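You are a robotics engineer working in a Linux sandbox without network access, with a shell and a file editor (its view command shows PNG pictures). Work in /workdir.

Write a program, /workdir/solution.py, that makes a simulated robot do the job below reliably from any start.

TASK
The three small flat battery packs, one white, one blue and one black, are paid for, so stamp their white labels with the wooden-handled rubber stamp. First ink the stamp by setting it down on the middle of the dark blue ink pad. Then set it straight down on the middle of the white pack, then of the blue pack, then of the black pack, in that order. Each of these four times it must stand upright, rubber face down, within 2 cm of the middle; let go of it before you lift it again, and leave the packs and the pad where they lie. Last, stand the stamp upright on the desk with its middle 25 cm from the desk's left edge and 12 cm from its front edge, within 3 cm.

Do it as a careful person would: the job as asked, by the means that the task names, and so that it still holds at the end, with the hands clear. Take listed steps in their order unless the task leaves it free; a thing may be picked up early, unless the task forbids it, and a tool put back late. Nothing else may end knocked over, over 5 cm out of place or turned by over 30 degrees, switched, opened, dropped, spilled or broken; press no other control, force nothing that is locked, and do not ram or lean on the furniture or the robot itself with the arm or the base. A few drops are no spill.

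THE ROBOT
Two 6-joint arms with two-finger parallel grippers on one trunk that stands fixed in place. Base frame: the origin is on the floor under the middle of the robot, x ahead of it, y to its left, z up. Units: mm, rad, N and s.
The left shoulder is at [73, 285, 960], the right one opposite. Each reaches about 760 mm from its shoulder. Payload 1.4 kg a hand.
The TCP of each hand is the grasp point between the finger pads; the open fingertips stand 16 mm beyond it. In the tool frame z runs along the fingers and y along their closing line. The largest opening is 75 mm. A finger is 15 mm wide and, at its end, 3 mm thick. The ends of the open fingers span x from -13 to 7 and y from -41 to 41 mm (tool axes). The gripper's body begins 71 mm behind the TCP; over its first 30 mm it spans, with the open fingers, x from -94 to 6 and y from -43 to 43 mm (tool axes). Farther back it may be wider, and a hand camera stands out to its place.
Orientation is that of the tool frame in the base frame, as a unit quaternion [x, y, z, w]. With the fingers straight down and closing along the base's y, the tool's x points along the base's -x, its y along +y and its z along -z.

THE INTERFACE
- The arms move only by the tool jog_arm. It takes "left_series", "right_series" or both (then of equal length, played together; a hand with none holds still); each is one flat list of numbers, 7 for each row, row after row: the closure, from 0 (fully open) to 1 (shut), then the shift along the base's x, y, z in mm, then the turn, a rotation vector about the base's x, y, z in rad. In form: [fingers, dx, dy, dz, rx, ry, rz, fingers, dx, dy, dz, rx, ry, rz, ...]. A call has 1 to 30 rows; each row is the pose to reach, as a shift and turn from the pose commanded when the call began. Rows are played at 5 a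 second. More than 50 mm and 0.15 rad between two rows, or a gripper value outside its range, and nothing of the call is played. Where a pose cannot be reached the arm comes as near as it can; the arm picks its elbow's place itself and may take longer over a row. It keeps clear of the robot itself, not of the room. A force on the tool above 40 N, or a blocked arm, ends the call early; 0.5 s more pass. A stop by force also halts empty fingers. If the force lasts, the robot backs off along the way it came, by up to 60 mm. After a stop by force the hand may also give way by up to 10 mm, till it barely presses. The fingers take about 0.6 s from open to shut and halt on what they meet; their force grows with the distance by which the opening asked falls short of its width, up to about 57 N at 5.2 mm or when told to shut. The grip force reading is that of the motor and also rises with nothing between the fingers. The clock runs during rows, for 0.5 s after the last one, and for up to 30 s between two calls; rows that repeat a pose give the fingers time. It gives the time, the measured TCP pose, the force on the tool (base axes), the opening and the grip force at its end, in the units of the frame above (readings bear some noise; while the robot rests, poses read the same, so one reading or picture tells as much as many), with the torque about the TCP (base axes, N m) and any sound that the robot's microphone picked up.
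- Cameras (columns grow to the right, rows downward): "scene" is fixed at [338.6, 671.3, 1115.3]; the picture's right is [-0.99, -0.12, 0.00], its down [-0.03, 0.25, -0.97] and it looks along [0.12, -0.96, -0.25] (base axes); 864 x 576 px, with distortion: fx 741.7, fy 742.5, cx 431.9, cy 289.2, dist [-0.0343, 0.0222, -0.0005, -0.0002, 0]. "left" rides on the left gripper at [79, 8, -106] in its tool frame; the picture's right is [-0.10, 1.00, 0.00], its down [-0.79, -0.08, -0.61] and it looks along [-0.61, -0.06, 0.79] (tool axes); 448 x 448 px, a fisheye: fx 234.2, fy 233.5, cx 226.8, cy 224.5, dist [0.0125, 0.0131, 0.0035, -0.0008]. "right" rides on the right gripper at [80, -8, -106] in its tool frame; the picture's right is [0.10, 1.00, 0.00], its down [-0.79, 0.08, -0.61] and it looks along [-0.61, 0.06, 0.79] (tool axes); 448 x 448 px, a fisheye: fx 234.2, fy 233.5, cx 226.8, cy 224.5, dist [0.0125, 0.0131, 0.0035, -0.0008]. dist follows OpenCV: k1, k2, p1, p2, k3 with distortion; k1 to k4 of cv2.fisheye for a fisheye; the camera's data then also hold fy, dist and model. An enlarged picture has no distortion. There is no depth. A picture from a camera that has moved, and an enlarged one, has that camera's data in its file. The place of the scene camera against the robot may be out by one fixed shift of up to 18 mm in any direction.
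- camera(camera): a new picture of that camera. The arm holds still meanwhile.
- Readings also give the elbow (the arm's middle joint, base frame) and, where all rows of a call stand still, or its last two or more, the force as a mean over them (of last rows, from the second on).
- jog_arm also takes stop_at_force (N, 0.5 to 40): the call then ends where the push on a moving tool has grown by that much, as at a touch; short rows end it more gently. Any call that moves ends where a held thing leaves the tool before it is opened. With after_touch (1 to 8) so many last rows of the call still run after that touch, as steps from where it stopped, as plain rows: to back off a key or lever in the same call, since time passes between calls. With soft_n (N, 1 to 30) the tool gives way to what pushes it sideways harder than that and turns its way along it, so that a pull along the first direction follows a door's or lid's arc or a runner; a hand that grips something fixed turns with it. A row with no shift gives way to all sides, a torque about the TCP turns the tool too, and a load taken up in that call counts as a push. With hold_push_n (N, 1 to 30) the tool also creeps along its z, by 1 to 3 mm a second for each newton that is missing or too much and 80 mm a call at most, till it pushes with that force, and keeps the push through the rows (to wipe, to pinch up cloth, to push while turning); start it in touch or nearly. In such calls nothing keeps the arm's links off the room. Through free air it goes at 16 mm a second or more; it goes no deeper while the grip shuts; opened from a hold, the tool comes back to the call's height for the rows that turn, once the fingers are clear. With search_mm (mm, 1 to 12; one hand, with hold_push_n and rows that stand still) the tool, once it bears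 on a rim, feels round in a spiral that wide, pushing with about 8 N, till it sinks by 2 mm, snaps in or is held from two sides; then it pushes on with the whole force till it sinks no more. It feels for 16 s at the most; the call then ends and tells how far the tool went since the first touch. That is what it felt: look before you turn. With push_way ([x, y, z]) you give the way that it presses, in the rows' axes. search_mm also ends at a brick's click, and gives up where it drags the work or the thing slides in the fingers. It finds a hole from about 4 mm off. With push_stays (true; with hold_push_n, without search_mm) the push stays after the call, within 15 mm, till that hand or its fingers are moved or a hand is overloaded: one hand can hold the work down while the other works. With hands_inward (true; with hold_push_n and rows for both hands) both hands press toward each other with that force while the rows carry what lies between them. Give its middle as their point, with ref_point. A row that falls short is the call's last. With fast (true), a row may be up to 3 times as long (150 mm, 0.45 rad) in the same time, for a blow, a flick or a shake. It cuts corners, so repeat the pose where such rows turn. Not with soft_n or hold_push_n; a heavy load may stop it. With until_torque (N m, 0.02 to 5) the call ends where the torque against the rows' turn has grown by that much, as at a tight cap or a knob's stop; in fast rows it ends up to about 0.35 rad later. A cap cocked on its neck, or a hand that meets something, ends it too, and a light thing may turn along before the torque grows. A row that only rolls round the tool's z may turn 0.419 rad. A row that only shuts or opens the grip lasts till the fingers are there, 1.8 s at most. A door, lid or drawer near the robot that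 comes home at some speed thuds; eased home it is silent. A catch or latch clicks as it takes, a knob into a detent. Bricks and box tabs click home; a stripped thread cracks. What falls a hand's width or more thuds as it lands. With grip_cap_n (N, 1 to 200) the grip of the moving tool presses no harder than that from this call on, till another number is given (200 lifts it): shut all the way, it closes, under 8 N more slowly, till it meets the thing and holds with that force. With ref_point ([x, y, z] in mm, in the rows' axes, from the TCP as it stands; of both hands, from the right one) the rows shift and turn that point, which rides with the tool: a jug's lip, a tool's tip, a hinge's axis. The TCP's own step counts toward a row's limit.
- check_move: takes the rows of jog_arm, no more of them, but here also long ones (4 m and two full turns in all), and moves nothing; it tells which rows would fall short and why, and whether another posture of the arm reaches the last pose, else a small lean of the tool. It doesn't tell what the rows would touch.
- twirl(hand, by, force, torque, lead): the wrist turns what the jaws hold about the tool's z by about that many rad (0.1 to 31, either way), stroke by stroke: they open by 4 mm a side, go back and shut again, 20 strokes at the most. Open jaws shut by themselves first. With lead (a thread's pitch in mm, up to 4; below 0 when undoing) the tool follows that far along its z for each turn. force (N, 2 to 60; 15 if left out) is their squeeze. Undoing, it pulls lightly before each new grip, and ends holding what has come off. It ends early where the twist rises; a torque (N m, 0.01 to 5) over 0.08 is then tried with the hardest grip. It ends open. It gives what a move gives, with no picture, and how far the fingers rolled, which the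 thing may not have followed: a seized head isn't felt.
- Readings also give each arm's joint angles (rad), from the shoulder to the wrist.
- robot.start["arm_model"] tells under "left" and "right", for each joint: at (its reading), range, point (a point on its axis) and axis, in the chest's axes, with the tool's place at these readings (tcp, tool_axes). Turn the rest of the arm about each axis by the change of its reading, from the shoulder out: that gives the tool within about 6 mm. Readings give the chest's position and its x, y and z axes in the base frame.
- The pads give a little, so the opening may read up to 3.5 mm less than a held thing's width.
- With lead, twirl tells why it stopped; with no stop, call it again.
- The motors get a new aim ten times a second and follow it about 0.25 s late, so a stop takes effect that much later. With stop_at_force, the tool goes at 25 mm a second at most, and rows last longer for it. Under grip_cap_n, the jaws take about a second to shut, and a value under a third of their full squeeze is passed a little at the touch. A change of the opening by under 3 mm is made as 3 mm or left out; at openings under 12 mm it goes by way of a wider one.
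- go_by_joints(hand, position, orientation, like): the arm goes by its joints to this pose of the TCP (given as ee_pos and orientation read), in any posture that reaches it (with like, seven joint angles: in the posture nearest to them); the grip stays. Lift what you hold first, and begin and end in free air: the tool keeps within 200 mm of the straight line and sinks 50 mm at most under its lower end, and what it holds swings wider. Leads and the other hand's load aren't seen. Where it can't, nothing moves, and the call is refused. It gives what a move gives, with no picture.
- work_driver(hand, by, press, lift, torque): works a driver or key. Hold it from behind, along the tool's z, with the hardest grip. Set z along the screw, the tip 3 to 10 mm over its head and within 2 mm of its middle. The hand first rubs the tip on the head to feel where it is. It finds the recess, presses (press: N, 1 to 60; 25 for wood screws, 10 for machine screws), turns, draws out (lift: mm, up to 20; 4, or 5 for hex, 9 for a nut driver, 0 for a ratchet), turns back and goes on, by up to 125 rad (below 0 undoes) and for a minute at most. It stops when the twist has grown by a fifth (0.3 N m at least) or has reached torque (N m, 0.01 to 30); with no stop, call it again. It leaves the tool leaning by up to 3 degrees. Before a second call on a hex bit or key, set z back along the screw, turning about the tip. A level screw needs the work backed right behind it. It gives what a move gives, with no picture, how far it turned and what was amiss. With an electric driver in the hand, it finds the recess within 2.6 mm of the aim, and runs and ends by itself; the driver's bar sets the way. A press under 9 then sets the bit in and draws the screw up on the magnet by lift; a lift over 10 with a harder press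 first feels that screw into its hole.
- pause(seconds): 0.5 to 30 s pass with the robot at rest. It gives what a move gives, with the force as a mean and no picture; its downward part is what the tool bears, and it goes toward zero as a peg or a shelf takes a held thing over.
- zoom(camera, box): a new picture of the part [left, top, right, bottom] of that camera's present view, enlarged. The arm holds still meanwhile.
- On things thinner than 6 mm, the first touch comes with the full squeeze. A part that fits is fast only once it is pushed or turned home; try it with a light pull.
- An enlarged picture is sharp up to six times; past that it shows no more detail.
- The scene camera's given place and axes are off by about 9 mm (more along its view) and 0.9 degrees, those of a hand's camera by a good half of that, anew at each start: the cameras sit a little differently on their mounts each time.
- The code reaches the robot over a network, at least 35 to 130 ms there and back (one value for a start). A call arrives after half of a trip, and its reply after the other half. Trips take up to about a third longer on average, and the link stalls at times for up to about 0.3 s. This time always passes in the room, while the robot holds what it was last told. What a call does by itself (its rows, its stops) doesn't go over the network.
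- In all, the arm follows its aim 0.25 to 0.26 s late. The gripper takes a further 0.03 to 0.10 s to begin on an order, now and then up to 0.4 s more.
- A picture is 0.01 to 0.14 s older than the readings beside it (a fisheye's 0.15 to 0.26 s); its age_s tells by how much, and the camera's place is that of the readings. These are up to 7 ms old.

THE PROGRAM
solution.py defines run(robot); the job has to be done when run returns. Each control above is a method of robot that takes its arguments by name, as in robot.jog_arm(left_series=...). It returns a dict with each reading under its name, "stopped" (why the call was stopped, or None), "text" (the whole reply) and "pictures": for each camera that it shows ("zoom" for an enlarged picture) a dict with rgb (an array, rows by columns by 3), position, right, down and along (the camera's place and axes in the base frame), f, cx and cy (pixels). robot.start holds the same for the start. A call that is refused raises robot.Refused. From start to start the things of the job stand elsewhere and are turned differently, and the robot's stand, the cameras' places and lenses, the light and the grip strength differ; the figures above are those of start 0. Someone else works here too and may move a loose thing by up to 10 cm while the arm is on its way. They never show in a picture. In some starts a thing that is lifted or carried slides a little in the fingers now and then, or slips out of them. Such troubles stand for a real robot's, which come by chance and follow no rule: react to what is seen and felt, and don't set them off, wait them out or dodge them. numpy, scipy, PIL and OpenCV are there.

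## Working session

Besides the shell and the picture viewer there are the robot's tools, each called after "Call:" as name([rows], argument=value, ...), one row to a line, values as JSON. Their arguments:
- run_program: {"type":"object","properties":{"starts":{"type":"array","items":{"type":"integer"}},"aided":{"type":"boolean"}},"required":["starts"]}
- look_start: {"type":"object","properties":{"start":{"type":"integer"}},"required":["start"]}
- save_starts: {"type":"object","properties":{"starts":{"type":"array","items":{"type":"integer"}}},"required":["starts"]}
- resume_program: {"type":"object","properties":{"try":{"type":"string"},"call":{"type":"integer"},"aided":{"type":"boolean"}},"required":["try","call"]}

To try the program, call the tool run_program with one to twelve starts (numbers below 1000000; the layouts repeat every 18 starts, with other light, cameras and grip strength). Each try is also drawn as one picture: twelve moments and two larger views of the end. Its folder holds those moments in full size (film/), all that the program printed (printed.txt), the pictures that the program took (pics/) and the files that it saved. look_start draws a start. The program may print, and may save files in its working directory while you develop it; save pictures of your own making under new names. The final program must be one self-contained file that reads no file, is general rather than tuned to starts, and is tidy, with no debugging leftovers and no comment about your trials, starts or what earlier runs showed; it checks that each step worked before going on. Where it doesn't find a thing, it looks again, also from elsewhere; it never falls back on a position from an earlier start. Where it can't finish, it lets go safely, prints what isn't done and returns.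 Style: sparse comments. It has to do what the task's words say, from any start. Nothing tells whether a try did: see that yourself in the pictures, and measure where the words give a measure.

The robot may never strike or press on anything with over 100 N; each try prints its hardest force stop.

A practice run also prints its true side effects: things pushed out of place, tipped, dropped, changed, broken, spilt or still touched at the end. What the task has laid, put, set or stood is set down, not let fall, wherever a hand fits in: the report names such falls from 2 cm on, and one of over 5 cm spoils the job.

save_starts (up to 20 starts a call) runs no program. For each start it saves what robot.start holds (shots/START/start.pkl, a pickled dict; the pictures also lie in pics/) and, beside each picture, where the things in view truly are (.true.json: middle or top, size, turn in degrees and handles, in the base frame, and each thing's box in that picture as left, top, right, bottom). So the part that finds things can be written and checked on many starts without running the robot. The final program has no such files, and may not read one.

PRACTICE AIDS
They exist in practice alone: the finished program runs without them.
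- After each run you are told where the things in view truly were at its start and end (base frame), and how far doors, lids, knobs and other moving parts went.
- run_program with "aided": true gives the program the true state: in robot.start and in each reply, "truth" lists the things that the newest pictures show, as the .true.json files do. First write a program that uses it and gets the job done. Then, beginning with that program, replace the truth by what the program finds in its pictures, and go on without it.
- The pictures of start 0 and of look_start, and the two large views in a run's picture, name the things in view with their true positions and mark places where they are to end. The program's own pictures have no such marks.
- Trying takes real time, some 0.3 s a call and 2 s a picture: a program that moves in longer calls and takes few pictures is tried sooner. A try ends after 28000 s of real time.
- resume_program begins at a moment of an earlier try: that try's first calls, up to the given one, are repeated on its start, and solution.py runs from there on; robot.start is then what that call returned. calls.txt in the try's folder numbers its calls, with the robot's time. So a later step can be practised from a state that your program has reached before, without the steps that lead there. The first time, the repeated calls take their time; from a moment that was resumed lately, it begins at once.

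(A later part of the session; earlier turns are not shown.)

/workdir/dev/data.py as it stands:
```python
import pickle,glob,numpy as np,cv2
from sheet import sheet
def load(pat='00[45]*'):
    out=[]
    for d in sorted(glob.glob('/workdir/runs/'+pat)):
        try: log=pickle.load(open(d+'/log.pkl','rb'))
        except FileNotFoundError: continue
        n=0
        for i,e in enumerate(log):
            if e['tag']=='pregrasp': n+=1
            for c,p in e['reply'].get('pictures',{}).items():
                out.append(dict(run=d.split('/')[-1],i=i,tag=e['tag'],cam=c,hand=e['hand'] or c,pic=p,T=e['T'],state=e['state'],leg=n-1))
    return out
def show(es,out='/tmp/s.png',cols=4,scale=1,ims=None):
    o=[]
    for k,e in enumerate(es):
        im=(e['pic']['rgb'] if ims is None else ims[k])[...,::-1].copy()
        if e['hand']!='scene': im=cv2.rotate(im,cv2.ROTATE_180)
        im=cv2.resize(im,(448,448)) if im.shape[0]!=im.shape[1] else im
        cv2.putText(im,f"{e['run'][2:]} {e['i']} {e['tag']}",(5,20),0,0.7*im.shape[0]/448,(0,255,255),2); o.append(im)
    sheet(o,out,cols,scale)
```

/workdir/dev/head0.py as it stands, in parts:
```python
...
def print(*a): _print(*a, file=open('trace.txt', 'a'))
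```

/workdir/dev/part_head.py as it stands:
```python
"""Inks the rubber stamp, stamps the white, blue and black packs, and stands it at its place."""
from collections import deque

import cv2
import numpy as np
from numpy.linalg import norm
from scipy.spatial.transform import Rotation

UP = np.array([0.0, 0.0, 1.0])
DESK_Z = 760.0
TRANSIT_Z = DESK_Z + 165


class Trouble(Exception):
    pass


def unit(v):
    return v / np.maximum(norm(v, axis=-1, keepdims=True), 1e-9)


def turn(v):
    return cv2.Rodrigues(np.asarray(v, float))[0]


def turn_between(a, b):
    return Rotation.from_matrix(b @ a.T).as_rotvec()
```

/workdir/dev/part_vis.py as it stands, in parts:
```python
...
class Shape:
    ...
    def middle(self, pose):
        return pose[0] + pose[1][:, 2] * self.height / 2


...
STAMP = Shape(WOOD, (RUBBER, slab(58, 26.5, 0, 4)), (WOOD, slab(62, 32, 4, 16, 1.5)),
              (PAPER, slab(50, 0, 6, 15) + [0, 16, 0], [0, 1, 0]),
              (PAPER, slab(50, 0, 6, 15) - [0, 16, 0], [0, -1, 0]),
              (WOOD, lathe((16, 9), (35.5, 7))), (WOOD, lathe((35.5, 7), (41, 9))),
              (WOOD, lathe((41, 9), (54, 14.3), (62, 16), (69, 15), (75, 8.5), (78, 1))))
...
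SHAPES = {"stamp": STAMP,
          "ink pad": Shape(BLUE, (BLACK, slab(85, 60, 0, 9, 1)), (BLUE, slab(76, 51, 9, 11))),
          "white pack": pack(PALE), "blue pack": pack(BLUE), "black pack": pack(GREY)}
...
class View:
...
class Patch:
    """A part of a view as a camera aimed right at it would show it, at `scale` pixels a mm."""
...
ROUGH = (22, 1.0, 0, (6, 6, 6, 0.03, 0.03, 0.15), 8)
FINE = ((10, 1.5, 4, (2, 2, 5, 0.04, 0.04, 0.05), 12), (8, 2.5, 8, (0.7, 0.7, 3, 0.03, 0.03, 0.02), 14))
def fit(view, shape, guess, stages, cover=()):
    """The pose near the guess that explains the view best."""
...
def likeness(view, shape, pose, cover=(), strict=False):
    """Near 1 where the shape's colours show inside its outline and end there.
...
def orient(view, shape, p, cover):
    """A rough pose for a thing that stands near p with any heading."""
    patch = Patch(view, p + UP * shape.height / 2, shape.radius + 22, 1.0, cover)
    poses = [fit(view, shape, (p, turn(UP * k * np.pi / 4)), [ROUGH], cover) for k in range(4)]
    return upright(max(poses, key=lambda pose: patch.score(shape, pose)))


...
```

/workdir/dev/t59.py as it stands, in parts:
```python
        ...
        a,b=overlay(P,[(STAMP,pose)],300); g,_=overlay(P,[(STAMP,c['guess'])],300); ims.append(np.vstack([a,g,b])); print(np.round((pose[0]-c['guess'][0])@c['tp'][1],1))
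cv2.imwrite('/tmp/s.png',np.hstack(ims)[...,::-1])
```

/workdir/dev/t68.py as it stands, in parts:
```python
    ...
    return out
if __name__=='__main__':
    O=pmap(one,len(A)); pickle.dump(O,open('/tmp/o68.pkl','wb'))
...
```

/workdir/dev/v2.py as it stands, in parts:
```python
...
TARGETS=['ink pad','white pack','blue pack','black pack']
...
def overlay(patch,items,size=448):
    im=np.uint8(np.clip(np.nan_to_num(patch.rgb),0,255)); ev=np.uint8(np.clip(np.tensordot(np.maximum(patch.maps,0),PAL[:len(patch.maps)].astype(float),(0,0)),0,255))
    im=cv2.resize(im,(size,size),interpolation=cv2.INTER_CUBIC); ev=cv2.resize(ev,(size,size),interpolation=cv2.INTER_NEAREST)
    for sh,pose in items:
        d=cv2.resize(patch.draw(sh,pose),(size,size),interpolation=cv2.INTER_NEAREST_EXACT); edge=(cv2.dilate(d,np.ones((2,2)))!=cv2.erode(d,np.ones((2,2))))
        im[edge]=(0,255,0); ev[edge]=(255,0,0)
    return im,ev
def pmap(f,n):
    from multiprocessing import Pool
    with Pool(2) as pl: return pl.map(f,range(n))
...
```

Call:
run_program(starts=[730112,58213,914407,267781,481930,3377,650024,129856,803541,392675,77462,546319])

```text
start 730112: the program ran to its end; ended at 182 s after 130 calls; force stops 0; side effects: none; picture: runs/024_start730112/film.png
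truly, at the start (base frame, mm): rubber stamp middle [440.0, 96.0, 799.0], turned -90.0 degrees; open ink pad middle [542.0, -34.0, 765.0], turned 152.0 degrees; white cell pack middle [575.0, -144.0, 765.0], turned 104.0 degrees; blue cell pack middle [620.0, -223.0, 765.0], turned -51.0 degrees; black cell pack middle [427.0, -48.0, 765.0], turned -47.0 degrees; repair desk middle [790.0, -400.0, 380.0], turned -90.0 degrees; repair card middle [710.0, 30.0, 760.0], turned -86.0 degrees; parts scale tare button middle [754.0, 215.0, 779.0], slid to -0.0 (shut 0.0, open 2.0)
truly, at the end (base frame, mm): rubber stamp middle [514.0, 151.0, 799.0], turned -77.0 degrees; open ink pad middle [542.0, -34.0, 765.0], turned 152.0 degrees; white cell pack middle [575.0, -144.0, 765.0], turned 104.0 degrees; blue cell pack middle [620.0, -223.0, 765.0], turned -51.0 degrees; black cell pack middle [427.0, -48.0, 765.0], turned -47.0 degrees; repair desk middle [790.0, -400.0, 380.0], turned -90.0 degrees
truly, parts that move: parts scale tare button slides from 0 (shut) to 2 (open) mm: -0 at the start, -0 to -0 on the way, -0 at the end; left trigger turns from 0 (shut) to 18 (open) degrees: -0 at the start, -0 to -0 on the way, -0 at the end
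Done: find the desk's corner
Done: set the stamp on the ink pad
Done: set the stamp on the white pack
Done: set the stamp on the blue pack
Done: set the stamp on the black pack
Done: stand the stamp at its place

start 58213: the program ran to its end; ended at 178 s after 140 calls; force stops 0; side effects: none; picture: runs/024_start58213/film.png
truly, at the start (base frame, mm): rubber stamp middle [478.0, -123.0, 799.0], turned -90.0 degrees; open ink pad middle [567.0, -33.0, 765.0], turned 114.0 degrees; white cell pack middle [554.0, -269.0, 765.0], turned -45.0 degrees; blue cell pack middle [408.0, -138.0, 765.0], turned 21.0 degrees; black cell pack middle [420.0, -291.0, 765.0], turned 82.0 degrees; repair desk middle [740.0, -400.0, 380.0], turned -90.0 degrees; repair card middle [660.0, 30.0, 760.0], turned -86.0 degrees; screw dish middle [665.0, -165.0, 772.0], turned -90.0 degrees; parts scale tare button middle [704.0, 215.0, 779.0], slid to -0.0 (shut 0.0, open 2.0)
truly, at the end (base frame, mm): rubber stamp middle [485.0, 140.0, 799.0], turned -66.0 degrees; open ink pad middle [567.0, -33.0, 765.0], turned 114.0 degrees; white cell pack middle [554.0, -269.0, 765.0], turned -45.0 degrees; blue cell pack middle [408.0, -138.0, 765.0], turned 21.0 degrees; black cell pack middle [420.0, -291.0, 765.0], turned 81.0 degrees; repair desk middle [740.0, -400.0, 380.0], turned -90.0 degrees
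truly, parts that move: parts scale tare button slides from 0 (shut) to 2 (open) mm: -0 at the start, -0 to -0 on the way, -0 at the end; inner thumbstick turns from 0 (shut) to 22 (open) degrees: 0 at the start, 0 to 0 on the way, 0 at the end; charge key slides from 0 (shut) to 2 (open) mm: -0 at the start, -0 to -0 on the way, -0 at the end; store key slides from 0 (shut) to 2 (open) mm: -0 at the start, -0 to -0 on the way, -0 at the end; left trigger turns from 0 (shut) to 18 (open) degrees: -0 at the start, -0 to -0 on the way, -0 at the end; right trigger turns from 0 (shut) to 18 (open) degrees: -0 at the start, -0 to -0 on the way, -0 at the end; outer thumbstick turns from 0 (shut) to 22 (open) degrees: 0 at the start, 0 to 0 on the way, 0 at the end
Done: find the desk's corner
Done: set the stamp on the ink pad
Done: set the stamp on the white pack
Done: set the stamp on the blue pack
Done: set the stamp on the black pack
Done: stand the stamp at its place

start 914407: the program ran to its end; ended at 231 s after 175 calls; force stops 0; side effects: none; picture: runs/024_start914407/film.png
truly, at the start (base frame, mm): rubber stamp middle [449.0, -2.0, 799.0], turned -90.0 degrees; open ink pad middle [536.0, 22.0, 765.0], turned -104.0 degrees; white cell pack middle [623.0, -74.0, 765.0], turned -69.0 degrees; blue cell pack middle [485.0, -267.0, 765.0], turned -109.0 degrees; black cell pack middle [432.0, -153.0, 765.0], turned 97.0 degrees; repair desk middle [790.0, -400.0, 380.0], turned -90.0 degrees; repair card middle [710.0, 30.0, 760.0], turned -86.0 degrees
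truly, at the end (base frame, mm): rubber stamp middle [519.0, 147.0, 799.0], turned -73.0 degrees; open ink pad middle [536.0, 22.0, 765.0], turned -104.0 degrees; white cell pack middle [623.0, -74.0, 765.0], turned -69.0 degrees; blue cell pack middle [485.0, -267.0, 765.0], turned -109.0 degrees; black cell pack middle [432.0, -153.0, 765.0], turned 97.0 degrees; repair desk middle [790.0, -400.0, 380.0], turned -90.0 degrees
truly, parts that move: parts scale tare button slides from 0 (shut) to 2 (open) mm: -0 at the start, -0 to -0 on the way, -0 at the end
Done: find the desk's corner
Done: set the stamp on the ink pad
Done: set the stamp on the white pack
Done: set the stamp on the blue pack
Done: set the stamp on the black pack
Done: stand the stamp at its place

start 267781: the program ran to its end; ended at 233 s after 176 calls; force stops 0; side effects: none; picture: runs/024_start267781/film.png
truly, at the start (base frame, mm): rubber stamp middle [586.0, -106.0, 799.0], turned -90.0 degrees; open ink pad middle [622.0, -30.0, 765.0], turned 1.0 degrees; white cell pack middle [552.0, -281.0, 765.0], turned -11.0 degrees; blue cell pack middle [505.0, -183.0, 765.0], turned -29.0 degrees; black cell pack middle [517.0, -100.0, 765.0], turned -92.0 degrees; repair desk middle [790.0, -450.0, 380.0], turned -90.0 degrees; screw dish middle [715.0, -215.0, 772.0], turned -90.0 degrees
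truly, at the end (base frame, mm): rubber stamp middle [519.0, 96.0, 799.0], turned -70.0 degrees; open ink pad middle [622.0, -30.0, 765.0], turned 1.0 degrees; white cell pack middle [552.0, -281.0, 765.0], turned -11.0 degrees; blue cell pack middle [505.0, -183.0, 765.0], turned -29.0 degrees; black cell pack middle [517.0, -100.0, 765.0], turned -92.0 degrees; repair desk middle [790.0, -450.0, 380.0], turned -90.0 degrees
truly, parts that move: parts scale tare button slides from 0 (shut) to 2 (open) mm: -0 at the start, -0 to -0 on the way, -0 at the end; charge key slides from 0 (shut) to 2 (open) mm: -0 at the start, -0 to -0 on the way, -0 at the end; inner thumbstick turns from 0 (shut) to 22 (open) degrees: 0 at the start, 0 to 0 on the way, 0 at the end
Done: find the desk's corner
Done: set the stamp on the ink pad
Done: set the stamp on the white pack
Done: set the stamp on the blue pack
Done: set the stamp on the black pack
Done: stand the stamp at its place

start 481930: the program ran to its end; ended at 205 s after 154 calls; force stops 0; side effects: none; picture: runs/024_start481930/film.png
truly, at the start (base frame, mm): rubber stamp middle [579.0, -50.0, 799.0], turned -90.0 degrees; open ink pad middle [657.0, -84.0, 765.0], turned 67.0 degrees; white cell pack middle [697.0, -330.0, 765.0], turned -177.0 degrees; blue cell pack middle [611.0, -355.0, 765.0], turned 18.0 degrees; black cell pack middle [543.0, -145.0, 765.0], turned -5.0 degrees; repair desk middle [840.0, -450.0, 380.0], turned -90.0 degrees
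truly, at the end (base frame, mm): rubber stamp middle [575.0, 90.0, 799.0], turned -78.0 degrees; open ink pad middle [657.0, -84.0, 765.0], turned 67.0 degrees; white cell pack middle [698.0, -331.0, 765.0], turned -177.0 degrees; blue cell pack middle [613.0, -355.0, 765.0], turned 18.0 degrees; black cell pack middle [545.0, -145.0, 765.0], turned -5.0 degrees; repair desk middle [840.0, -450.0, 380.0], turned -90.0 degrees
truly, parts that move: parts scale tare button slides from 0 (shut) to 2 (open) mm: -0 at the start, -0 to -0 on the way, -0 at the end; charge key slides from 0 (shut) to 2 (open) mm: -0 at the start, -0 to -0 on the way, -0 at the end; store key slides from 0 (shut) to 2 (open) mm: -0 at the start, -0 to -0 on the way, -0 at the end; left trigger turns from 0 (shut) to 18 (open) degrees: -0 at the start, -0 to -0 on the way, -0 at the end; left bumper button slides from 0 (shut) to 1 (open) mm: -0 at the start, -0 to -0 on the way, -0 at the end; inner thumbstick turns from 0 (shut) to 22 (open) degrees: 0 at the start, 0 to 0 on the way, 0 at the end
Done: find the desk's corner
Done: set the stamp on the ink pad
Done: set the stamp on the white pack
Done: set the stamp on the blue pack
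Done: set the stamp on the black pack
Done: stand the stamp at its place

start 3377: the program ran to its end; ended at 167 s after 122 calls; force stops 0; side effects: none; picture: runs/024_start3377/film.png
truly, at the start (base frame, mm): rubber stamp middle [508.0, -117.0, 799.0], turned -90.0 degrees; open ink pad middle [615.0, -33.0, 765.0], turned -176.0 degrees; white cell pack middle [599.0, -153.0, 765.0], turned 94.0 degrees; blue cell pack middle [484.0, -217.0, 765.0], turned -73.0 degrees; black cell pack middle [545.0, -292.0, 765.0], turned -173.0 degrees; repair desk middle [790.0, -450.0, 380.0], turned -90.0 degrees; repair card middle [710.0, -20.0, 760.0], turned -86.0 degrees; brass screw middle [703.0, -230.0, 775.0], turned 94.0 degrees; brass screw middle [704.0, -212.0, 775.0], turned -156.0 degrees
truly, at the end (base frame, mm): rubber stamp middle [518.0, 97.0, 799.0], turned -72.0 degrees; open ink pad middle [615.0, -33.0, 765.0], turned -176.0 degrees; white cell pack middle [599.0, -153.0, 765.0], turned 94.0 degrees; blue cell pack middle [484.0, -217.0, 765.0], turned -73.0 degrees; black cell pack middle [545.0, -292.0, 765.0], turned -173.0 degrees; repair desk middle [790.0, -450.0, 380.0], turned -90.0 degrees
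truly, parts that move: parts scale tare button slides from 0 (shut) to 2 (open) mm: -0 at the start, -0 to -0 on the way, -0 at the end; charge key slides from 0 (shut) to 2 (open) mm: -0 at the start, -0 to -0 on the way, -0 at the end
Done: find the desk's corner
Done: set the stamp on the ink pad
Done: set the stamp on the white pack
Done: set the stamp on the blue pack
Done: set the stamp on the black pack
Done: stand the stamp at its place

start 650024: the program ran to its end; ended at 236 s after 180 calls; force stops 0; side effects: none; picture: runs/024_start650024/film.png
truly, at the start (base frame, mm): rubber stamp middle [554.0, 84.0, 799.0], turned -90.0 degrees; open ink pad middle [656.0, 1.0, 765.0], turned -63.0 degrees; white cell pack middle [543.0, -60.0, 765.0], turned -122.0 degrees; blue cell pack middle [670.0, -267.0, 765.0], turned -74.0 degrees; black cell pack middle [531.0, -148.0, 765.0], turned 107.0 degrees; repair desk middle [840.0, -400.0, 380.0], turned -90.0 degrees
truly, at the end (base frame, mm): rubber stamp middle [557.0, 140.0, 799.0], turned -92.0 degrees; open ink pad middle [656.0, 1.0, 765.0], turned -63.0 degrees; white cell pack middle [543.0, -60.0, 765.0], turned -122.0 degrees; blue cell pack middle [672.0, -267.0, 765.0], turned -74.0 degrees; black cell pack middle [531.0, -148.0, 765.0], turned 107.0 degrees; repair desk middle [840.0, -400.0, 380.0], turned -90.0 degrees
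truly, parts that move: parts scale tare button slides from 0 (shut) to 2 (open) mm: -0 at the start, -0 to -0 on the way, -0 at the end; charge key slides from 0 (shut) to 2 (open) mm: -0 at the start, -0 to -0 on the way, -0 at the end
Done: find the desk's corner
Done: set the stamp on the ink pad
Done: set the stamp on the white pack
Done: set the stamp on the blue pack
Done: set the stamp on the black pack
Done: stand the stamp at its place

start 129856: the program ran to its end; ended at 180 s after 132 calls; force stops 0; side effects: none; picture: runs/024_start129856/film.png
truly, at the start (base frame, mm): rubber stamp middle [427.0, -40.0, 799.0], turned -90.0 degrees; open ink pad middle [540.0, -13.0, 765.0], turned 126.0 degrees; white cell pack middle [596.0, -201.0, 765.0], turned -116.0 degrees; blue cell pack middle [517.0, -184.0, 765.0], turned -101.0 degrees; black cell pack middle [476.0, -112.0, 765.0], turned -83.0 degrees; repair desk middle [790.0, -350.0, 380.0], turned -90.0 degrees; repair card middle [710.0, 80.0, 760.0], turned -86.0 degrees; parts scale tare button middle [754.0, 265.0, 779.0], slid to -0.0 (shut 0.0, open 2.0)
truly, at the end (base frame, mm): rubber stamp middle [510.0, 201.0, 799.0], turned -69.0 degrees; open ink pad middle [540.0, -13.0, 765.0], turned 126.0 degrees; white cell pack middle [596.0, -201.0, 765.0], turned -116.0 degrees; blue cell pack middle [517.0, -184.0, 765.0], turned -101.0 degrees; black cell pack middle [476.0, -112.0, 765.0], turned -83.0 degrees; repair desk middle [790.0, -350.0, 380.0], turned -90.0 degrees
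truly, parts that move: parts scale tare button slides from 0 (shut) to 2 (open) mm: -0 at the start, -0 to -0 on the way, -0 at the end; left trigger turns from 0 (shut) to 18 (open) degrees: -0 at the start, -0 to -0 on the way, -0 at the end
Done: find the desk's corner
Done: set the stamp on the ink pad
Done: set the stamp on the white pack
Done: set the stamp on the blue pack
Done: set the stamp on the black pack
Done: stand the stamp at its place

start 803541: the program ran to its end; ended at 227 s after 175 calls; force stops 0; side effects: none; picture: runs/024_start803541/film.png
truly, at the start (base frame, mm): rubber stamp middle [400.0, 36.0, 799.0], turned -90.0 degrees; open ink pad middle [488.0, 65.0, 765.0], turned 122.0 degrees; white cell pack middle [517.0, -235.0, 765.0], turned 176.0 degrees; blue cell pack middle [536.0, -139.0, 765.0], turned -81.0 degrees; black cell pack middle [520.0, -73.0, 765.0], turned -22.0 degrees; repair desk middle [740.0, -350.0, 380.0], turned -90.0 degrees; brass screw middle [653.0, -130.0, 775.0], turned 94.0 degrees; brass screw middle [654.0, -112.0, 775.0], turned -156.0 degrees; screw dish middle [665.0, -115.0, 772.0], turned -90.0 degrees; brass screw middle [678.0, -118.0, 775.0], turned -36.0 degrees; brass screw middle [676.0, -101.0, 775.0], turned -106.0 degrees; repair card middle [660.0, 80.0, 760.0], turned -86.0 degrees
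truly, at the end (base frame, mm): rubber stamp middle [468.0, 197.0, 799.0], turned -81.0 degrees; open ink pad middle [488.0, 65.0, 765.0], turned 122.0 degrees; white cell pack middle [518.0, -235.0, 765.0], turned 176.0 degrees; blue cell pack middle [538.0, -138.0, 765.0], turned -81.0 degrees; black cell pack middle [521.0, -73.0, 765.0], turned -22.0 degrees; repair desk middle [740.0, -350.0, 380.0], turned -90.0 degrees
truly, parts that move: parts scale tare button slides from 0 (shut) to 2 (open) mm: -0 at the start, -0 to -0 on the way, -0 at the end
Done: find the desk's corner
Done: set the stamp on the ink pad
Done: set the stamp on the white pack
Done: set the stamp on the blue pack
Done: set the stamp on the black pack
Done: stand the stamp at its place

start 392675: the program ran to its end; ended at 219 s after 164 calls; force stops 0; side effects: none; picture: runs/024_start392675/film.png
truly, at the start (base frame, mm): rubber stamp middle [456.0, 39.0, 799.0], turned -90.0 degrees; open ink pad middle [551.0, 41.0, 765.0], turned -167.0 degrees; white cell pack middle [632.0, -178.0, 765.0], turned -76.0 degrees; blue cell pack middle [554.0, -92.0, 765.0], turned -23.0 degrees; black cell pack middle [453.0, -92.0, 765.0], turned 156.0 degrees; repair desk middle [790.0, -350.0, 380.0], turned -90.0 degrees; screw dish middle [715.0, -115.0, 772.0], turned -90.0 degrees; brass screw middle [726.0, -101.0, 775.0], turned -106.0 degrees
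truly, at the end (base frame, mm): rubber stamp middle [518.0, 190.0, 799.0], turned -71.0 degrees; open ink pad middle [551.0, 41.0, 765.0], turned -167.0 degrees; white cell pack middle [632.0, -178.0, 765.0], turned -76.0 degrees; blue cell pack middle [554.0, -92.0, 765.0], turned -23.0 degrees; black cell pack middle [454.0, -92.0, 765.0], turned 156.0 degrees; repair desk middle [790.0, -350.0, 380.0], turned -90.0 degrees
truly, parts that move: parts scale tare button slides from 0 (shut) to 2 (open) mm: -0 at the start, -0 to -0 on the way, -0 at the end; charge key slides from 0 (shut) to 2 (open) mm: -0 at the start, -0 to -0 on the way, -0 at the end; store key slides from 0 (shut) to 2 (open) mm: -0 at the start, -0 to -0 on the way, -0 at the end
Done: find the desk's corner
Done: set the stamp on the ink pad
Done: set the stamp on the white pack
Done: set the stamp on the blue pack
Done: set the stamp on the black pack
Done: stand the stamp at its place

start 77462: the program ran to its end; ended at 218 s after 173 calls; force stops 0; side effects: none; picture: runs/024_start77462/film.png
truly, at the start (base frame, mm): rubber stamp middle [554.0, 84.0, 799.0], turned -90.0 degrees; open ink pad middle [656.0, 1.0, 765.0], turned -63.0 degrees; white cell pack middle [543.0, -60.0, 765.0], turned -122.0 degrees; blue cell pack middle [670.0, -267.0, 765.0], turned -74.0 degrees; black cell pack middle [531.0, -148.0, 765.0], turned 107.0 degrees; repair desk middle [840.0, -400.0, 380.0], turned -90.0 degrees; brass screw middle [753.0, -180.0, 775.0], turned 94.0 degrees; brass screw middle [754.0, -162.0, 775.0], turned -156.0 degrees
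truly, at the end (base frame, mm): rubber stamp middle [557.0, 141.0, 799.0], turned -92.0 degrees; open ink pad middle [656.0, 1.0, 765.0], turned -63.0 degrees; white cell pack middle [543.0, -60.0, 765.0], turned -122.0 degrees; blue cell pack middle [670.0, -267.0, 765.0], turned -74.0 degrees; black cell pack middle [531.0, -148.0, 765.0], turned 107.0 degrees; repair desk middle [840.0, -400.0, 380.0], turned -90.0 degrees
truly, parts that move: parts scale tare button slides from 0 (shut) to 2 (open) mm: -0 at the start, -0 to -0 on the way, -0 at the end
Done: find the desk's corner
Done: set the stamp on the ink pad
Done: set the stamp on the white pack
Done: set the stamp on the blue pack
Done: set the stamp on the black pack
Done: stand the stamp at its place

start 546319: the program ran to its end; ended at 230 s after 178 calls; force stops 0; side effects: none; picture: runs/024_start546319/film.png
truly, at the start (base frame, mm): rubber stamp middle [478.0, -123.0, 799.0], turned -90.0 degrees; open ink pad middle [567.0, -33.0, 765.0], turned 114.0 degrees; white cell pack middle [554.0, -269.0, 765.0], turned -45.0 degrees; blue cell pack middle [408.0, -138.0, 765.0], turned 21.0 degrees; black cell pack middle [420.0, -291.0, 765.0], turned 82.0 degrees; repair desk middle [740.0, -400.0, 380.0], turned -90.0 degrees; brass screw middle [653.0, -180.0, 775.0], turned 94.0 degrees; brass screw middle [654.0, -162.0, 775.0], turned -156.0 degrees; screw dish middle [665.0, -165.0, 772.0], turned -90.0 degrees; brass screw middle [678.0, -168.0, 775.0], turned -36.0 degrees; brass screw middle [676.0, -151.0, 775.0], turned -106.0 degrees; repair card middle [660.0, 30.0, 760.0], turned -86.0 degrees
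truly, at the end (base frame, mm): rubber stamp middle [467.0, 155.0, 799.0], turned -64.0 degrees; open ink pad middle [567.0, -33.0, 765.0], turned 114.0 degrees; white cell pack middle [555.0, -269.0, 765.0], turned -45.0 degrees; blue cell pack middle [409.0, -138.0, 765.0], turned 21.0 degrees; black cell pack middle [420.0, -291.0, 765.0], turned 82.0 degrees; repair desk middle [740.0, -400.0, 380.0], turned -90.0 degrees; brass screw middle [653.0, -180.0, 775.0], turned 94.0 degrees; brass screw middle [654.0, -162.0, 775.0], turned -156.0 degrees
truly, parts that move: parts scale tare button slides from 0 (shut) to 2 (open) mm: -0 at the start, -0 to -0 on the way, -0 at the end; charge key slides from 0 (shut) to 2 (open) mm: -0 at the start, -0 to -0 on the way, -0 at the end
Done: find the desk's corner
Done: set the stamp on the ink pad
Done: set the stamp on the white pack
Done: set the stamp on the blue pack
Done: set the stamp on the black pack
Done: stand the stamp at its place
```

```bash
cd /workdir; ls -d runs/024_* | wc -l; for d in runs/024_*; do cmp -s $d/solution.py solution.py || echo "differs $d"; done; wc -l solution.py; sed -n 1,60p runs/024_start3377/calls.txt | cut -c1-200; ls runs/024_start3377 runs/024_start3377/pics | head -40; cat runs/024_start3377/pics/008_right.json
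```

```text
12
794 solution.py
1 2.6 s jog_arm
2 8.0 s jog_arm
3 8.1 s camera
4 13.9 s jog_arm
5 16.3 s jog_arm
6 16.4 s camera
7 16.6 s camera
8 16.9 s zoom
9 17.7 s zoom
10 18.7 s zoom
11 19.7 s zoom
12 20.8 s zoom
13 21.9 s zoom
14 24.8 s jog_arm
15 24.9 s camera
16 25.0 s zoom
17 27.3 s jog_arm
18 27.4 s camera
19 27.5 s zoom
20 30.2 s jog_arm
21 30.3 s camera
22 30.4 s zoom
23 32.5 s jog_arm
24 34.1 s jog_arm
25 36.8 s jog_arm
26 36.8 s camera
27 37.3 s zoom
28 39.6 s jog_arm
29 40.8 s jog_arm
30 42.6 s jog_arm
31 44.2 s jog_arm
32 46.2 s jog_arm
33 48.0 s jog_arm
34 48.1 s camera
35 48.2 s zoom
36 49.3 s zoom
37 52.2 s jog_arm
38 53.2 s jog_arm
39 54.2 s jog_arm
40 54.2 s camera
41 54.3 s zoom
42 57.1 s jog_arm
43 58.5 s jog_arm
44 60.7 s jog_arm
45 60.8 s camera
46 61.3 s zoom
47 63.7 s jog_arm
48 64.7 s jog_arm
49 66.1 s jog_arm
50 67.9 s jog_arm
51 69.5 s jog_arm
52 70.5 s jog_arm
53 72.3 s jog_arm
54 72.4 s camera
55 72.5 s zoom
56 73.6 s zoom
57 76.2 s jog_arm
58 77.2 s jog_arm
59 78.2 s jog_arm
60 78.3 s camera
runs/024_start3377:
calls.txt
film
film.png
pics
printed.txt
solution.py

runs/024_start3377/pics:
000_left.json
000_left.png
000_right.json
000_right.png
000_scene.json
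000_scene.png
004_left.json
004_left.png
008_right.json
008_right.png
009_right.json
009_right.png
010_zoom.json
010_zoom.png
011_zoom.json
011_zoom.png
012_zoom.json
012_zoom.png
013_zoom.json
013_zoom.png
015_zoom.json
015_zoom.png
016_zoom.json
016_zoom.png
019_right.json
019_right.png
020_zoom.json
020_zoom.png
022_right.json
022_right.png
023_zoom.json
{"position": [329.0, -209.5, 1071.9], "right": [-0.424, 0.9051, -0.0322], "down": [0.4681, 0.2495, 0.8478], "along": [0.7753, 0.3444, -0.5294], "f": 234.2, "cx": 226.8, "cy": 224.5, "fy": 233.5, "dist": [0.0125, 0.0131, 0.0035, -0.0008], "model": "fisheye", "age_s": 0.224}
```

View /workdir/runs/024_start58213/film.png

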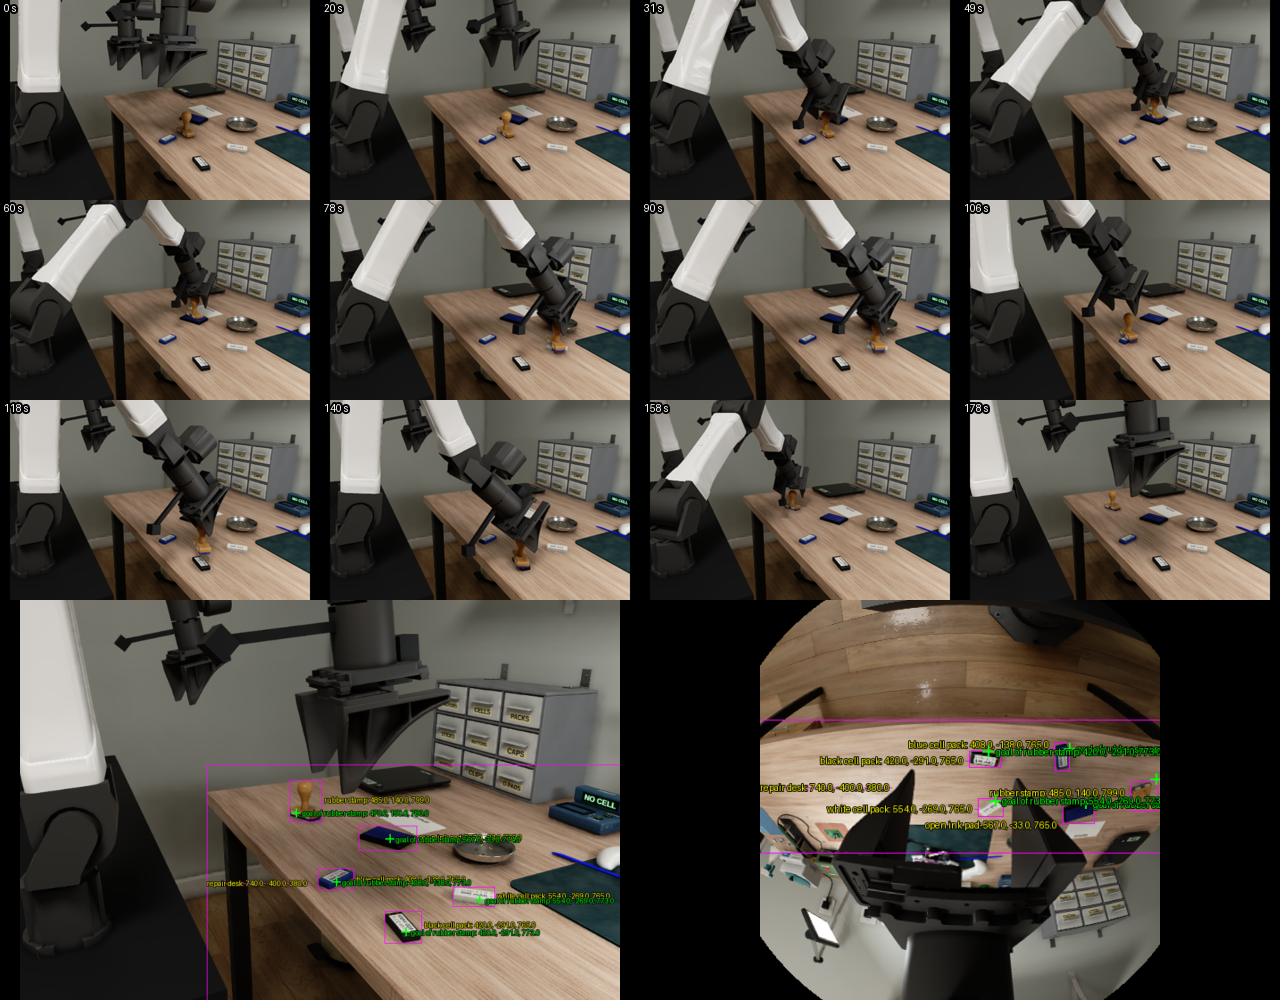

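```bash
cd /workdir/dev; cat > t69.py <<'E'
import glob,sys,cv2,numpy as np,re
rows=[]
for d in sorted(glob.glob('/workdir/runs/'+sys.argv[1])):
    k=''.join({'jog_arm':'j','camera':'c','zoom':'z'}[l.split()[3]] for l in open(d+'/calls.txt') if l.strip())
    ims=[]
    for m in re.finditer(r'j{6,}czz',k):
        f=glob.glob(f'{d}/pics/{m.end()+1:03d}_zoom.png')[0]
        im=cv2.rotate(cv2.imread(f),cv2.ROTATE_180); h=im.shape[0]
        im=cv2.resize(im[int(.08*h):int(.82*h),int(.13*h):int(.87*h)],(200,200),interpolation=cv2.INTER_AREA); ims.append(im)
    print(d[14:],len(ims))
    cv2.putText(ims[0],d.split('start')[1],(3,16),0,0.55,(0,255,255),2)
    rows.append(np.hstack((ims+[0*ims[0]]*4)[:4]))
rows+=[0*rows[0]]*(len(rows)%2); n=len(rows)//2
cv2.imwrite('/tmp/s.png',np.hstack([np.vstack(rows[:n]),np.full((200*n,8,3),255,np.uint8),np.vstack(rows[n:])]))
E
python t69.py '024_*'
```

```text
Traceback (most recent call last):
  File "/workdir/dev/t69.py", line 7, in <module>
    f=glob.glob(f'{d}/pics/{m.end()+1:03d}_zoom.png')[0]
      ~~~~~~~~~~~~~~~~~~~~~~~~~~~~~~~~~~~~~~~~~~~~~~~^^^
IndexError: list index out of range
```

View /tmp/s.png

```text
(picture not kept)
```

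```bash
cd /workdir; for d in runs/024_start3377 runs/024_start129856 runs/024_start650024; do ls $d/pics | grep png | tr '\n' ' '; echo; grep -v jog_arm $d/calls.txt | awk '{printf "%s%s ",$1,substr($4,1,1)}'; echo; echo; done
```

```text
000_left.png 000_right.png 000_scene.png 004_left.png 008_right.png 009_right.png 010_zoom.png 011_zoom.png 012_zoom.png 013_zoom.png 015_zoom.png 016_zoom.png 019_right.png 020_zoom.png 022_right.png 023_zoom.png 026_right.png 027_zoom.png 032_right.png 033_zoom.png 042_right.png 043_zoom.png 044_zoom.png 049_right.png 050_zoom.png 055_right.png 056_zoom.png 066_right.png 067_zoom.png 068_zoom.png 073_right.png 074_zoom.png 079_right.png 080_zoom.png 090_right.png 091_zoom.png 092_zoom.png 097_right.png 098_zoom.png 103_right.png 104_zoom.png 113_right.png 114_zoom.png 115_zoom.png 118_right.png 119_zoom.png 123_right.png 124_zoom.png 129_right.png 138_right.png 139_zoom.png 144_left.png 145_zoom.png 
3c 6c 7c 8z 9z 10z 11z 12z 13z 15c 16z 18c 19z 21c 22z 26c 27z 34c 35z 36z 40c 41z 45c 46z 54c 55z 56z 60c 61z 65c 66z 74c 75z 76z 80c 81z 85c 86z 93c 94z 95z 98c 99z 102c 103z 107c 115c 116z 120c 121z 

000_left.png 000_right.png 000_scene.png 004_left.png 008_right.png 009_right.png 010_zoom.png 011_zoom.png 012_zoom.png 014_zoom.png 015_zoom.png 018_right.png 019_zoom.png 021_right.png 022_zoom.png 026_right.png 027_zoom.png 032_right.png 033_zoom.png 036_right.png 037_zoom.png 045_right.png 046_zoom.png 047_zoom.png 051_right.png 052_zoom.png 057_right.png 058_zoom.png 071_right.png 072_zoom.png 073_zoom.png 077_right.png 078_zoom.png 083_right.png 084_zoom.png 095_right.png 096_zoom.png 097_zoom.png 100_right.png 101_zoom.png 106_right.png 107_zoom.png 116_right.png 117_zoom.png 118_zoom.png 123_left.png 126_left.png 127_zoom.png 129_left.png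 130_zoom.png 136_left.png 137_zoom.png 142_left.png 151_left.png 152_zoom.png 156_left.png 157_zoom.png 
3c 6c 7c 8z 9z 10z 11z 12z 14c 15z 17c 18z 21c 22z 26c 27z 29c 30z 37c 38z 39z 42c 43z 47c 48z 58c 59z 60z 63c 64z 68c 69z 78c 79z 80z 82c 83z 87c 88z 96c 97z 98z 102c 104c 105z 107c 108z 113c 114z 118c 126c 127z 130c 131z 

000_left.png 000_right.png 000_scene.png 004_left.png 008_right.png 009_right.png 010_zoom.png 011_zoom.png 012_zoom.png 013_zoom.png 015_zoom.png 017_right.png 018_zoom.png 021_right.png 022_zoom.png 024_right.png 025_zoom.png 028_right.png 029_zoom.png 034_right.png 035_zoom.png 037_right.png 038_zoom.png 049_right.png 050_zoom.png 051_zoom.png 057_left.png 060_left.png 061_zoom.png 063_left.png 064_zoom.png 067_left.png 068_zoom.png 070_left.png 071_zoom.png 076_left.png 077_zoom.png 080_left.png 081_zoom.png 093_left.png 094_zoom.png 095_zoom.png 101_right.png 102_zoom.png 104_right.png 105_zoom.png 111_right.png 112_zoom.png 117_right.png 118_zoom.png 121_right.png 122_zoom.png 131_right.png 132_zoom.png 133_zoom.png 139_right.png 140_zoom.png 144_right.png 145_zoom.png 150_right.png 151_zoom.png 153_right.png 154_zoom.png 164_right.png 165_zoom.png 166_zoom.png 171_left.png 172_zoom.png 174_left.png 175_zoom.png 180_left.png 181_zoom.png 186_left.png 187_zoom.png 192_left.png 203_left.png 204_zoom.png 209_left.png 210_zoom.png 
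3c 6c 7c 8z 9z 10z 11z 12z 14c 15z 17c 18z 20c 21z 23c 24z 28c 29z 31c 32z 41c 42z 43z 47c 49c 50z 52c 53z 55c 56z 58c 59z 63c 64z 66c 67z 77c 78z 79z 83c 84z 86c 87z 92c 93z 97c 98z 100c 101z 109c 110z 111z 116c 117z 121c 122z 126c 127z 129c 130z 138c 139z 140z 144c 145z 147c 148z 153c 154z 158c 159z 163c 173c 174z 178c 179z 
```

```bash
cd /workdir/dev; cat > t69.py <<'E'
import glob,sys,cv2,numpy as np,re
rows=[]
for d in sorted(glob.glob('/workdir/runs/'+sys.argv[1])):
    k=''.join({'jog_arm':'j','camera':'c','zoom':'z'}[l.split()[3]] for l in open(d+'/calls.txt') if l.strip())
    files=sorted(f for f in glob.glob(d+'/pics/*.png') if '/000_' not in f); assert len(files)==len(k.replace('j',''))
    ims=[]
    for m in re.finditer(r'j{6,}czz',k):
        f=files[len(k[:m.end()].replace('j',''))-1]
        im=cv2.rotate(cv2.imread(f),cv2.ROTATE_180); h=im.shape[0]
        im=cv2.resize(im[int(.08*h):int(.82*h),int(.13*h):int(.87*h)],(200,200),interpolation=cv2.INTER_AREA); ims.append(im)
    print(d[14:],len(ims))
    cv2.putText(ims[0],d.split('start')[1],(3,16),0,0.55,(0,255,255),2)
    rows.append(np.hstack((ims+[0*ims[0]]*4)[:4]))
rows+=[0*rows[0]]*(len(rows)%2); n=len(rows)//2
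cv2.imwrite('/tmp/after.png',np.hstack([np.vstack(rows[:n]),np.full((200*n,8,3),255,np.uint8),np.vstack(rows[n:])]))
E
python t69.py '024_*'
```

```text
024_start129856 4
024_start267781 4
024_start3377 4
024_start392675 4
024_start481930 4
024_start546319 4
024_start58213 4
024_start650024 4
024_start730112 4
024_start77462 4
024_start803541 4
024_start914407 4
```

View /tmp/after.png

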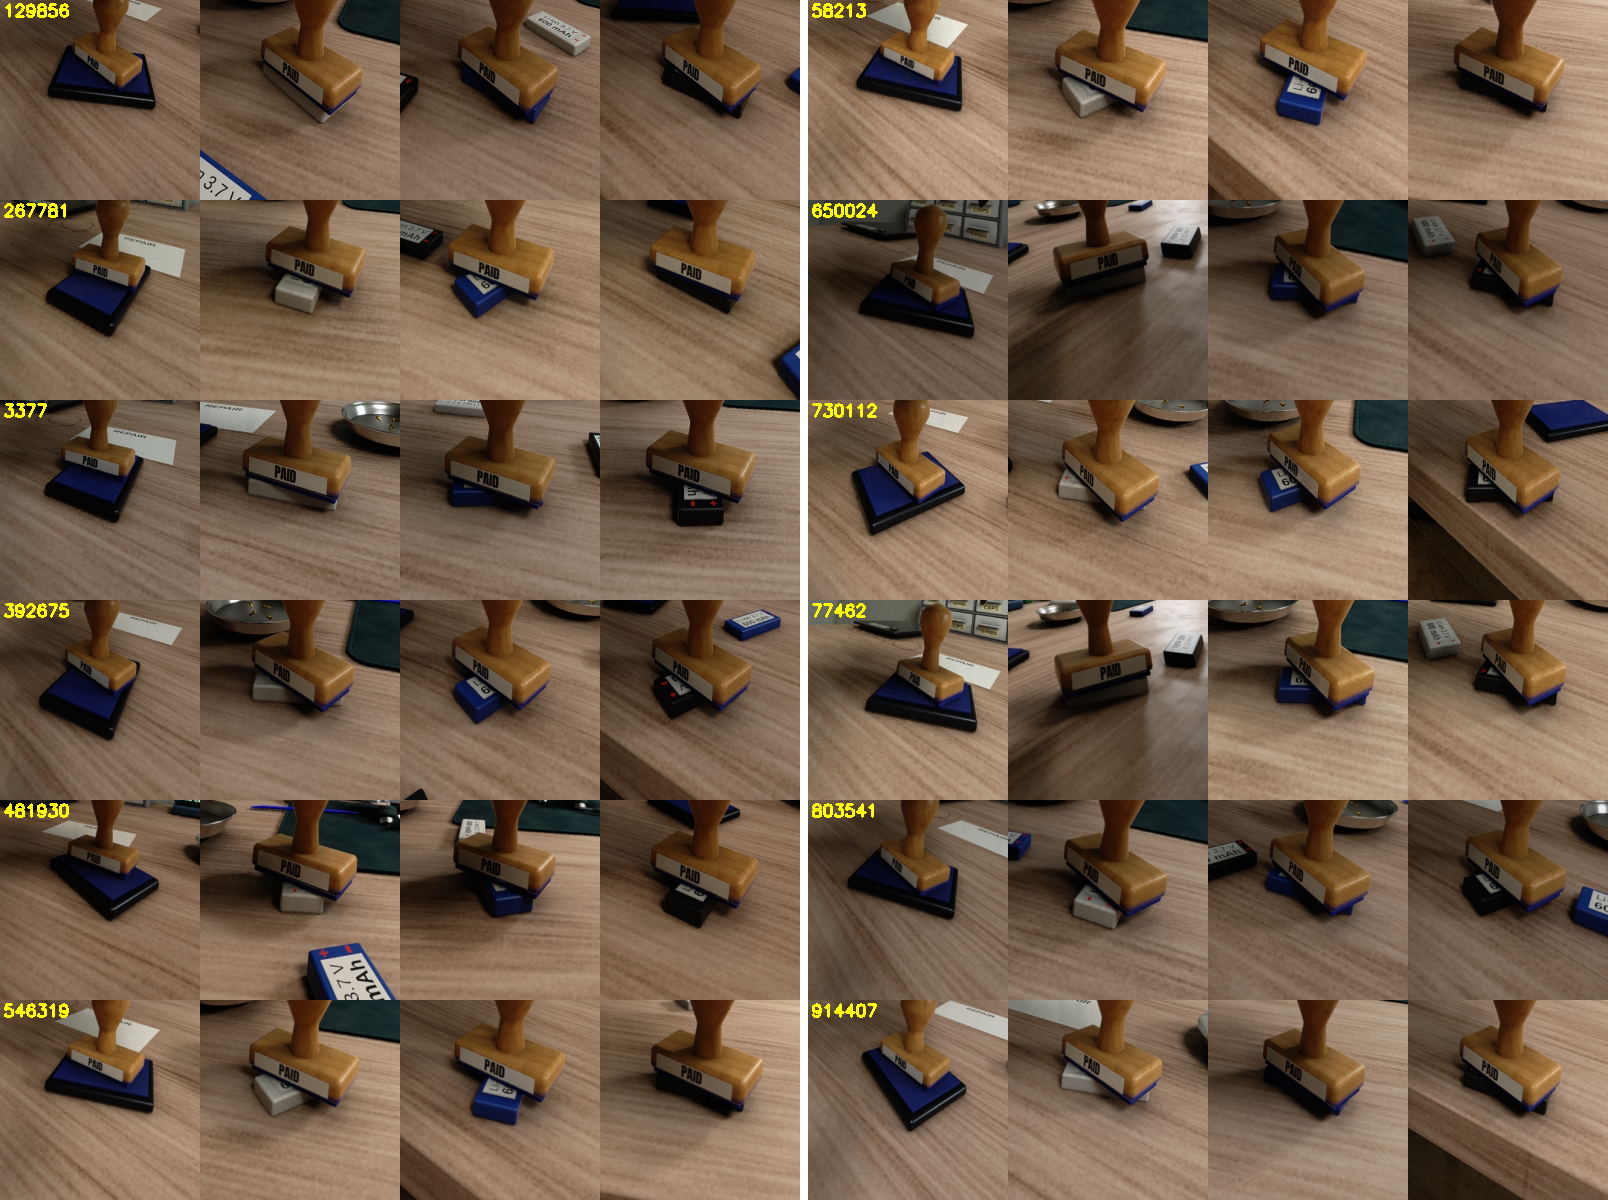

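```bash
cd /workdir/dev; cat > t70.py <<'E'
from v2 import *
import v2,sys,re
v2.note=lambda *a:None
def load_pic(f):
    c=json.load(open(f[:-3]+'json')); c['rgb']=cv2.imread(f)[...,::-1].copy(); return View(c)
def aim(v,z):
    h,w=v.rgb.shape[:2]; ray=v.axes@np.r_[(np.array([w,h])/2-v.centre)/v.focal,1]; return v.at+ray*(z-v.at[2])/ray[2]
J=[]
for d in sorted(glob.glob('/workdir/runs/'+sys.argv[1])):
    k=''.join({'jog_arm':'j','camera':'c','zoom':'z'}[l.split()[3]] for l in open(d+'/calls.txt') if l.strip())
    files=sorted(f for f in glob.glob(d+'/pics/*.png') if '/000_' not in f)
    for name,m in zip(TARGETS,re.finditer(r'j{6,}czz',k)):
        i=len(k[:m.end()].replace('j',''))-1; J.append((d,name,files[i-4],files[i-3],files[i-1],files[i]))
def one(j):
    d,name,full,hov,zs,zt=J[j]; sh=SHAPES[name]
    vs=load_pic(zs); st=fit(vs,STAMP,orient(vs,STAMP,aim(vs,810)-39*UP,()),(ROUGH,*FINE))
    vh=load_pic(hov); vf=load_pic(full)
    held=fit(vf,STAMP,(st[0]+25*UP,st[1]),(ROUGH,ROUGH,*FINE)); cover=[(STAMP,held)]
    t=fit(vh,sh,orient(vh,sh,st[0]-sh.height*UP,cover),(ROUGH,*FINE),cover)
    off=st[0]-(t[0]+sh.height*UP)
    return norm(off[:2]),off[2],np.degrees(np.arccos(min(1,st[1][:,2]@t[1][:,2]))),likeness(vs,STAMP,st),likeness(vh,sh,t,cover)
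if __name__=='__main__':
    O=np.array(pmap(one,len(J)))
    for i in range(0,len(J),4): print(J[i][0][18:].ljust(12),' | '.join(f'{o[0]:4.1f} mm dz{o[1]:+3.0f} ({o[3]:.1f},{o[4]:.1f})' for o in O[i:i+4]))
    print('max offset',O[:,0].max().round(1),'median',np.median(O[:,0]).round(1))
E
time python t70.py '024_*'
```

```text
start129856   2.0 mm dz -0 (0.9,0.8) |  3.4 mm dz -1 (0.9,0.7) |  1.0 mm dz -1 (0.9,0.8) |  3.2 mm dz -1 (0.9,0.8)
start267781   0.7 mm dz +3 (0.8,0.8) |  4.5 mm dz +2 (0.8,0.8) |  3.1 mm dz +2 (0.9,0.9) |  2.0 mm dz +1 (0.9,0.8)
start3377     2.0 mm dz +1 (0.8,0.9) |  1.5 mm dz -1 (0.8,0.7) |  1.1 mm dz -1 (0.9,0.9) |  0.6 mm dz +2 (0.8,0.9)
start392675   2.4 mm dz +1 (0.9,0.9) |  0.9 mm dz -1 (0.8,0.7) |  1.8 mm dz -1 (0.9,0.9) |  0.6 mm dz -0 (0.9,0.9)
start481930   2.5 mm dz -1 (0.8,0.8) |  1.1 mm dz -2 (0.8,0.8) |  1.0 mm dz -1 (0.8,0.8) |  1.2 mm dz -1 (0.9,0.8)
start546319   1.8 mm dz +2 (0.8,0.8) |  0.9 mm dz +2 (0.9,0.7) |  3.0 mm dz +5 (0.9,0.9) |  2.1 mm dz +0 (0.8,0.8)
start58213    3.3 mm dz +3 (0.9,0.8) |  1.5 mm dz +1 (0.9,0.8) |  2.2 mm dz +6 (0.9,0.9) |  1.9 mm dz +2 (0.8,0.8)
start650024   2.9 mm dz -1 (0.7,0.8) |  2.6 mm dz -2 (0.7,0.5) |  1.8 mm dz -3 (0.8,0.9) |  1.5 mm dz -3 (0.9,0.9)
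start730112   1.4 mm dz +0 (0.9,0.8) |  3.0 mm dz -3 (0.8,0.7) |  2.0 mm dz -1 (0.8,0.8) |  0.8 mm dz -2 (0.9,0.8)
start77462   58.5 mm dz+29 (-0.5,0.0) |  3.4 mm dz -2 (0.6,0.4) |  4.6 mm dz -4 (0.8,0.9) |  0.9 mm dz -4 (0.8,0.8)
start803541   0.9 mm dz -1 (0.9,0.9) |  0.6 mm dz -1 (0.8,0.8) |  2.8 mm dz -2 (0.9,0.9) |  1.0 mm dz -1 (0.8,0.9)
start914407   1.0 mm dz +1 (0.9,0.7) |  2.0 mm dz +1 (0.9,0.7) |  2.0 mm dz -0 (0.8,0.9) |  2.2 mm dz +0 (0.8,0.9)
max offset 58.5 median 1.9
real	0m45.067s
user	1m15.802s
sys	0m1.509s
```

```bash
cd /workdir/dev; cat > t71.py <<'E'
import sys; sys.argv=['x','024_start77462']
from t70 import *
d,name,full,hov,zs,zt=J[0]; sh=SHAPES[name]; print(J[0][2:])
vs,vt,vh,vf=map(load_pic,(zs,zt,hov,full))
print('aim used before',np.round(aim(vs,810)),'camera',np.round(vs.at))
g=np.array([656.,1,771])
st=fit(vs,STAMP,orient(vs,STAMP,g,()),(ROUGH,*FINE))
held=fit(vf,STAMP,(st[0]+25*UP,st[1]),(ROUGH,ROUGH,*FINE))
ims=[]
for v,cover in ((vh,[(STAMP,held)]),(vt,[(STAMP,st)])):
    t=fit(v,sh,orient(v,sh,g-11*UP,cover),(ROUGH,*FINE),cover); off=st[0]-t[0]-11*UP
    print('offset',np.round(off,1),'likeness',round(likeness(vs,STAMP,st),2),round(likeness(v,sh,t,cover),2))
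    ims.append(cv2.rotate(overlay(Patch(v,sh.middle(t)+15*UP,75,3),[(sh,t),cover[0]])[0],cv2.ROTATE_180))
cv2.imwrite('/tmp/one.png',np.hstack(ims)[...,::-1])
E
python t71.py
```

```text
('/workdir/runs/024_start77462/pics/038_right.png', '/workdir/runs/024_start77462/pics/039_zoom.png', '/workdir/runs/024_start77462/pics/052_zoom.png', '/workdir/runs/024_start77462/pics/053_zoom.png')
aim used before [564. -47. 810.] camera [517. -80. 835.]
offset [ 2.8 -0.4 -2.6] likeness 0.79 0.79
offset [2.3 2.3 0.2] likeness 0.79 0.73
```

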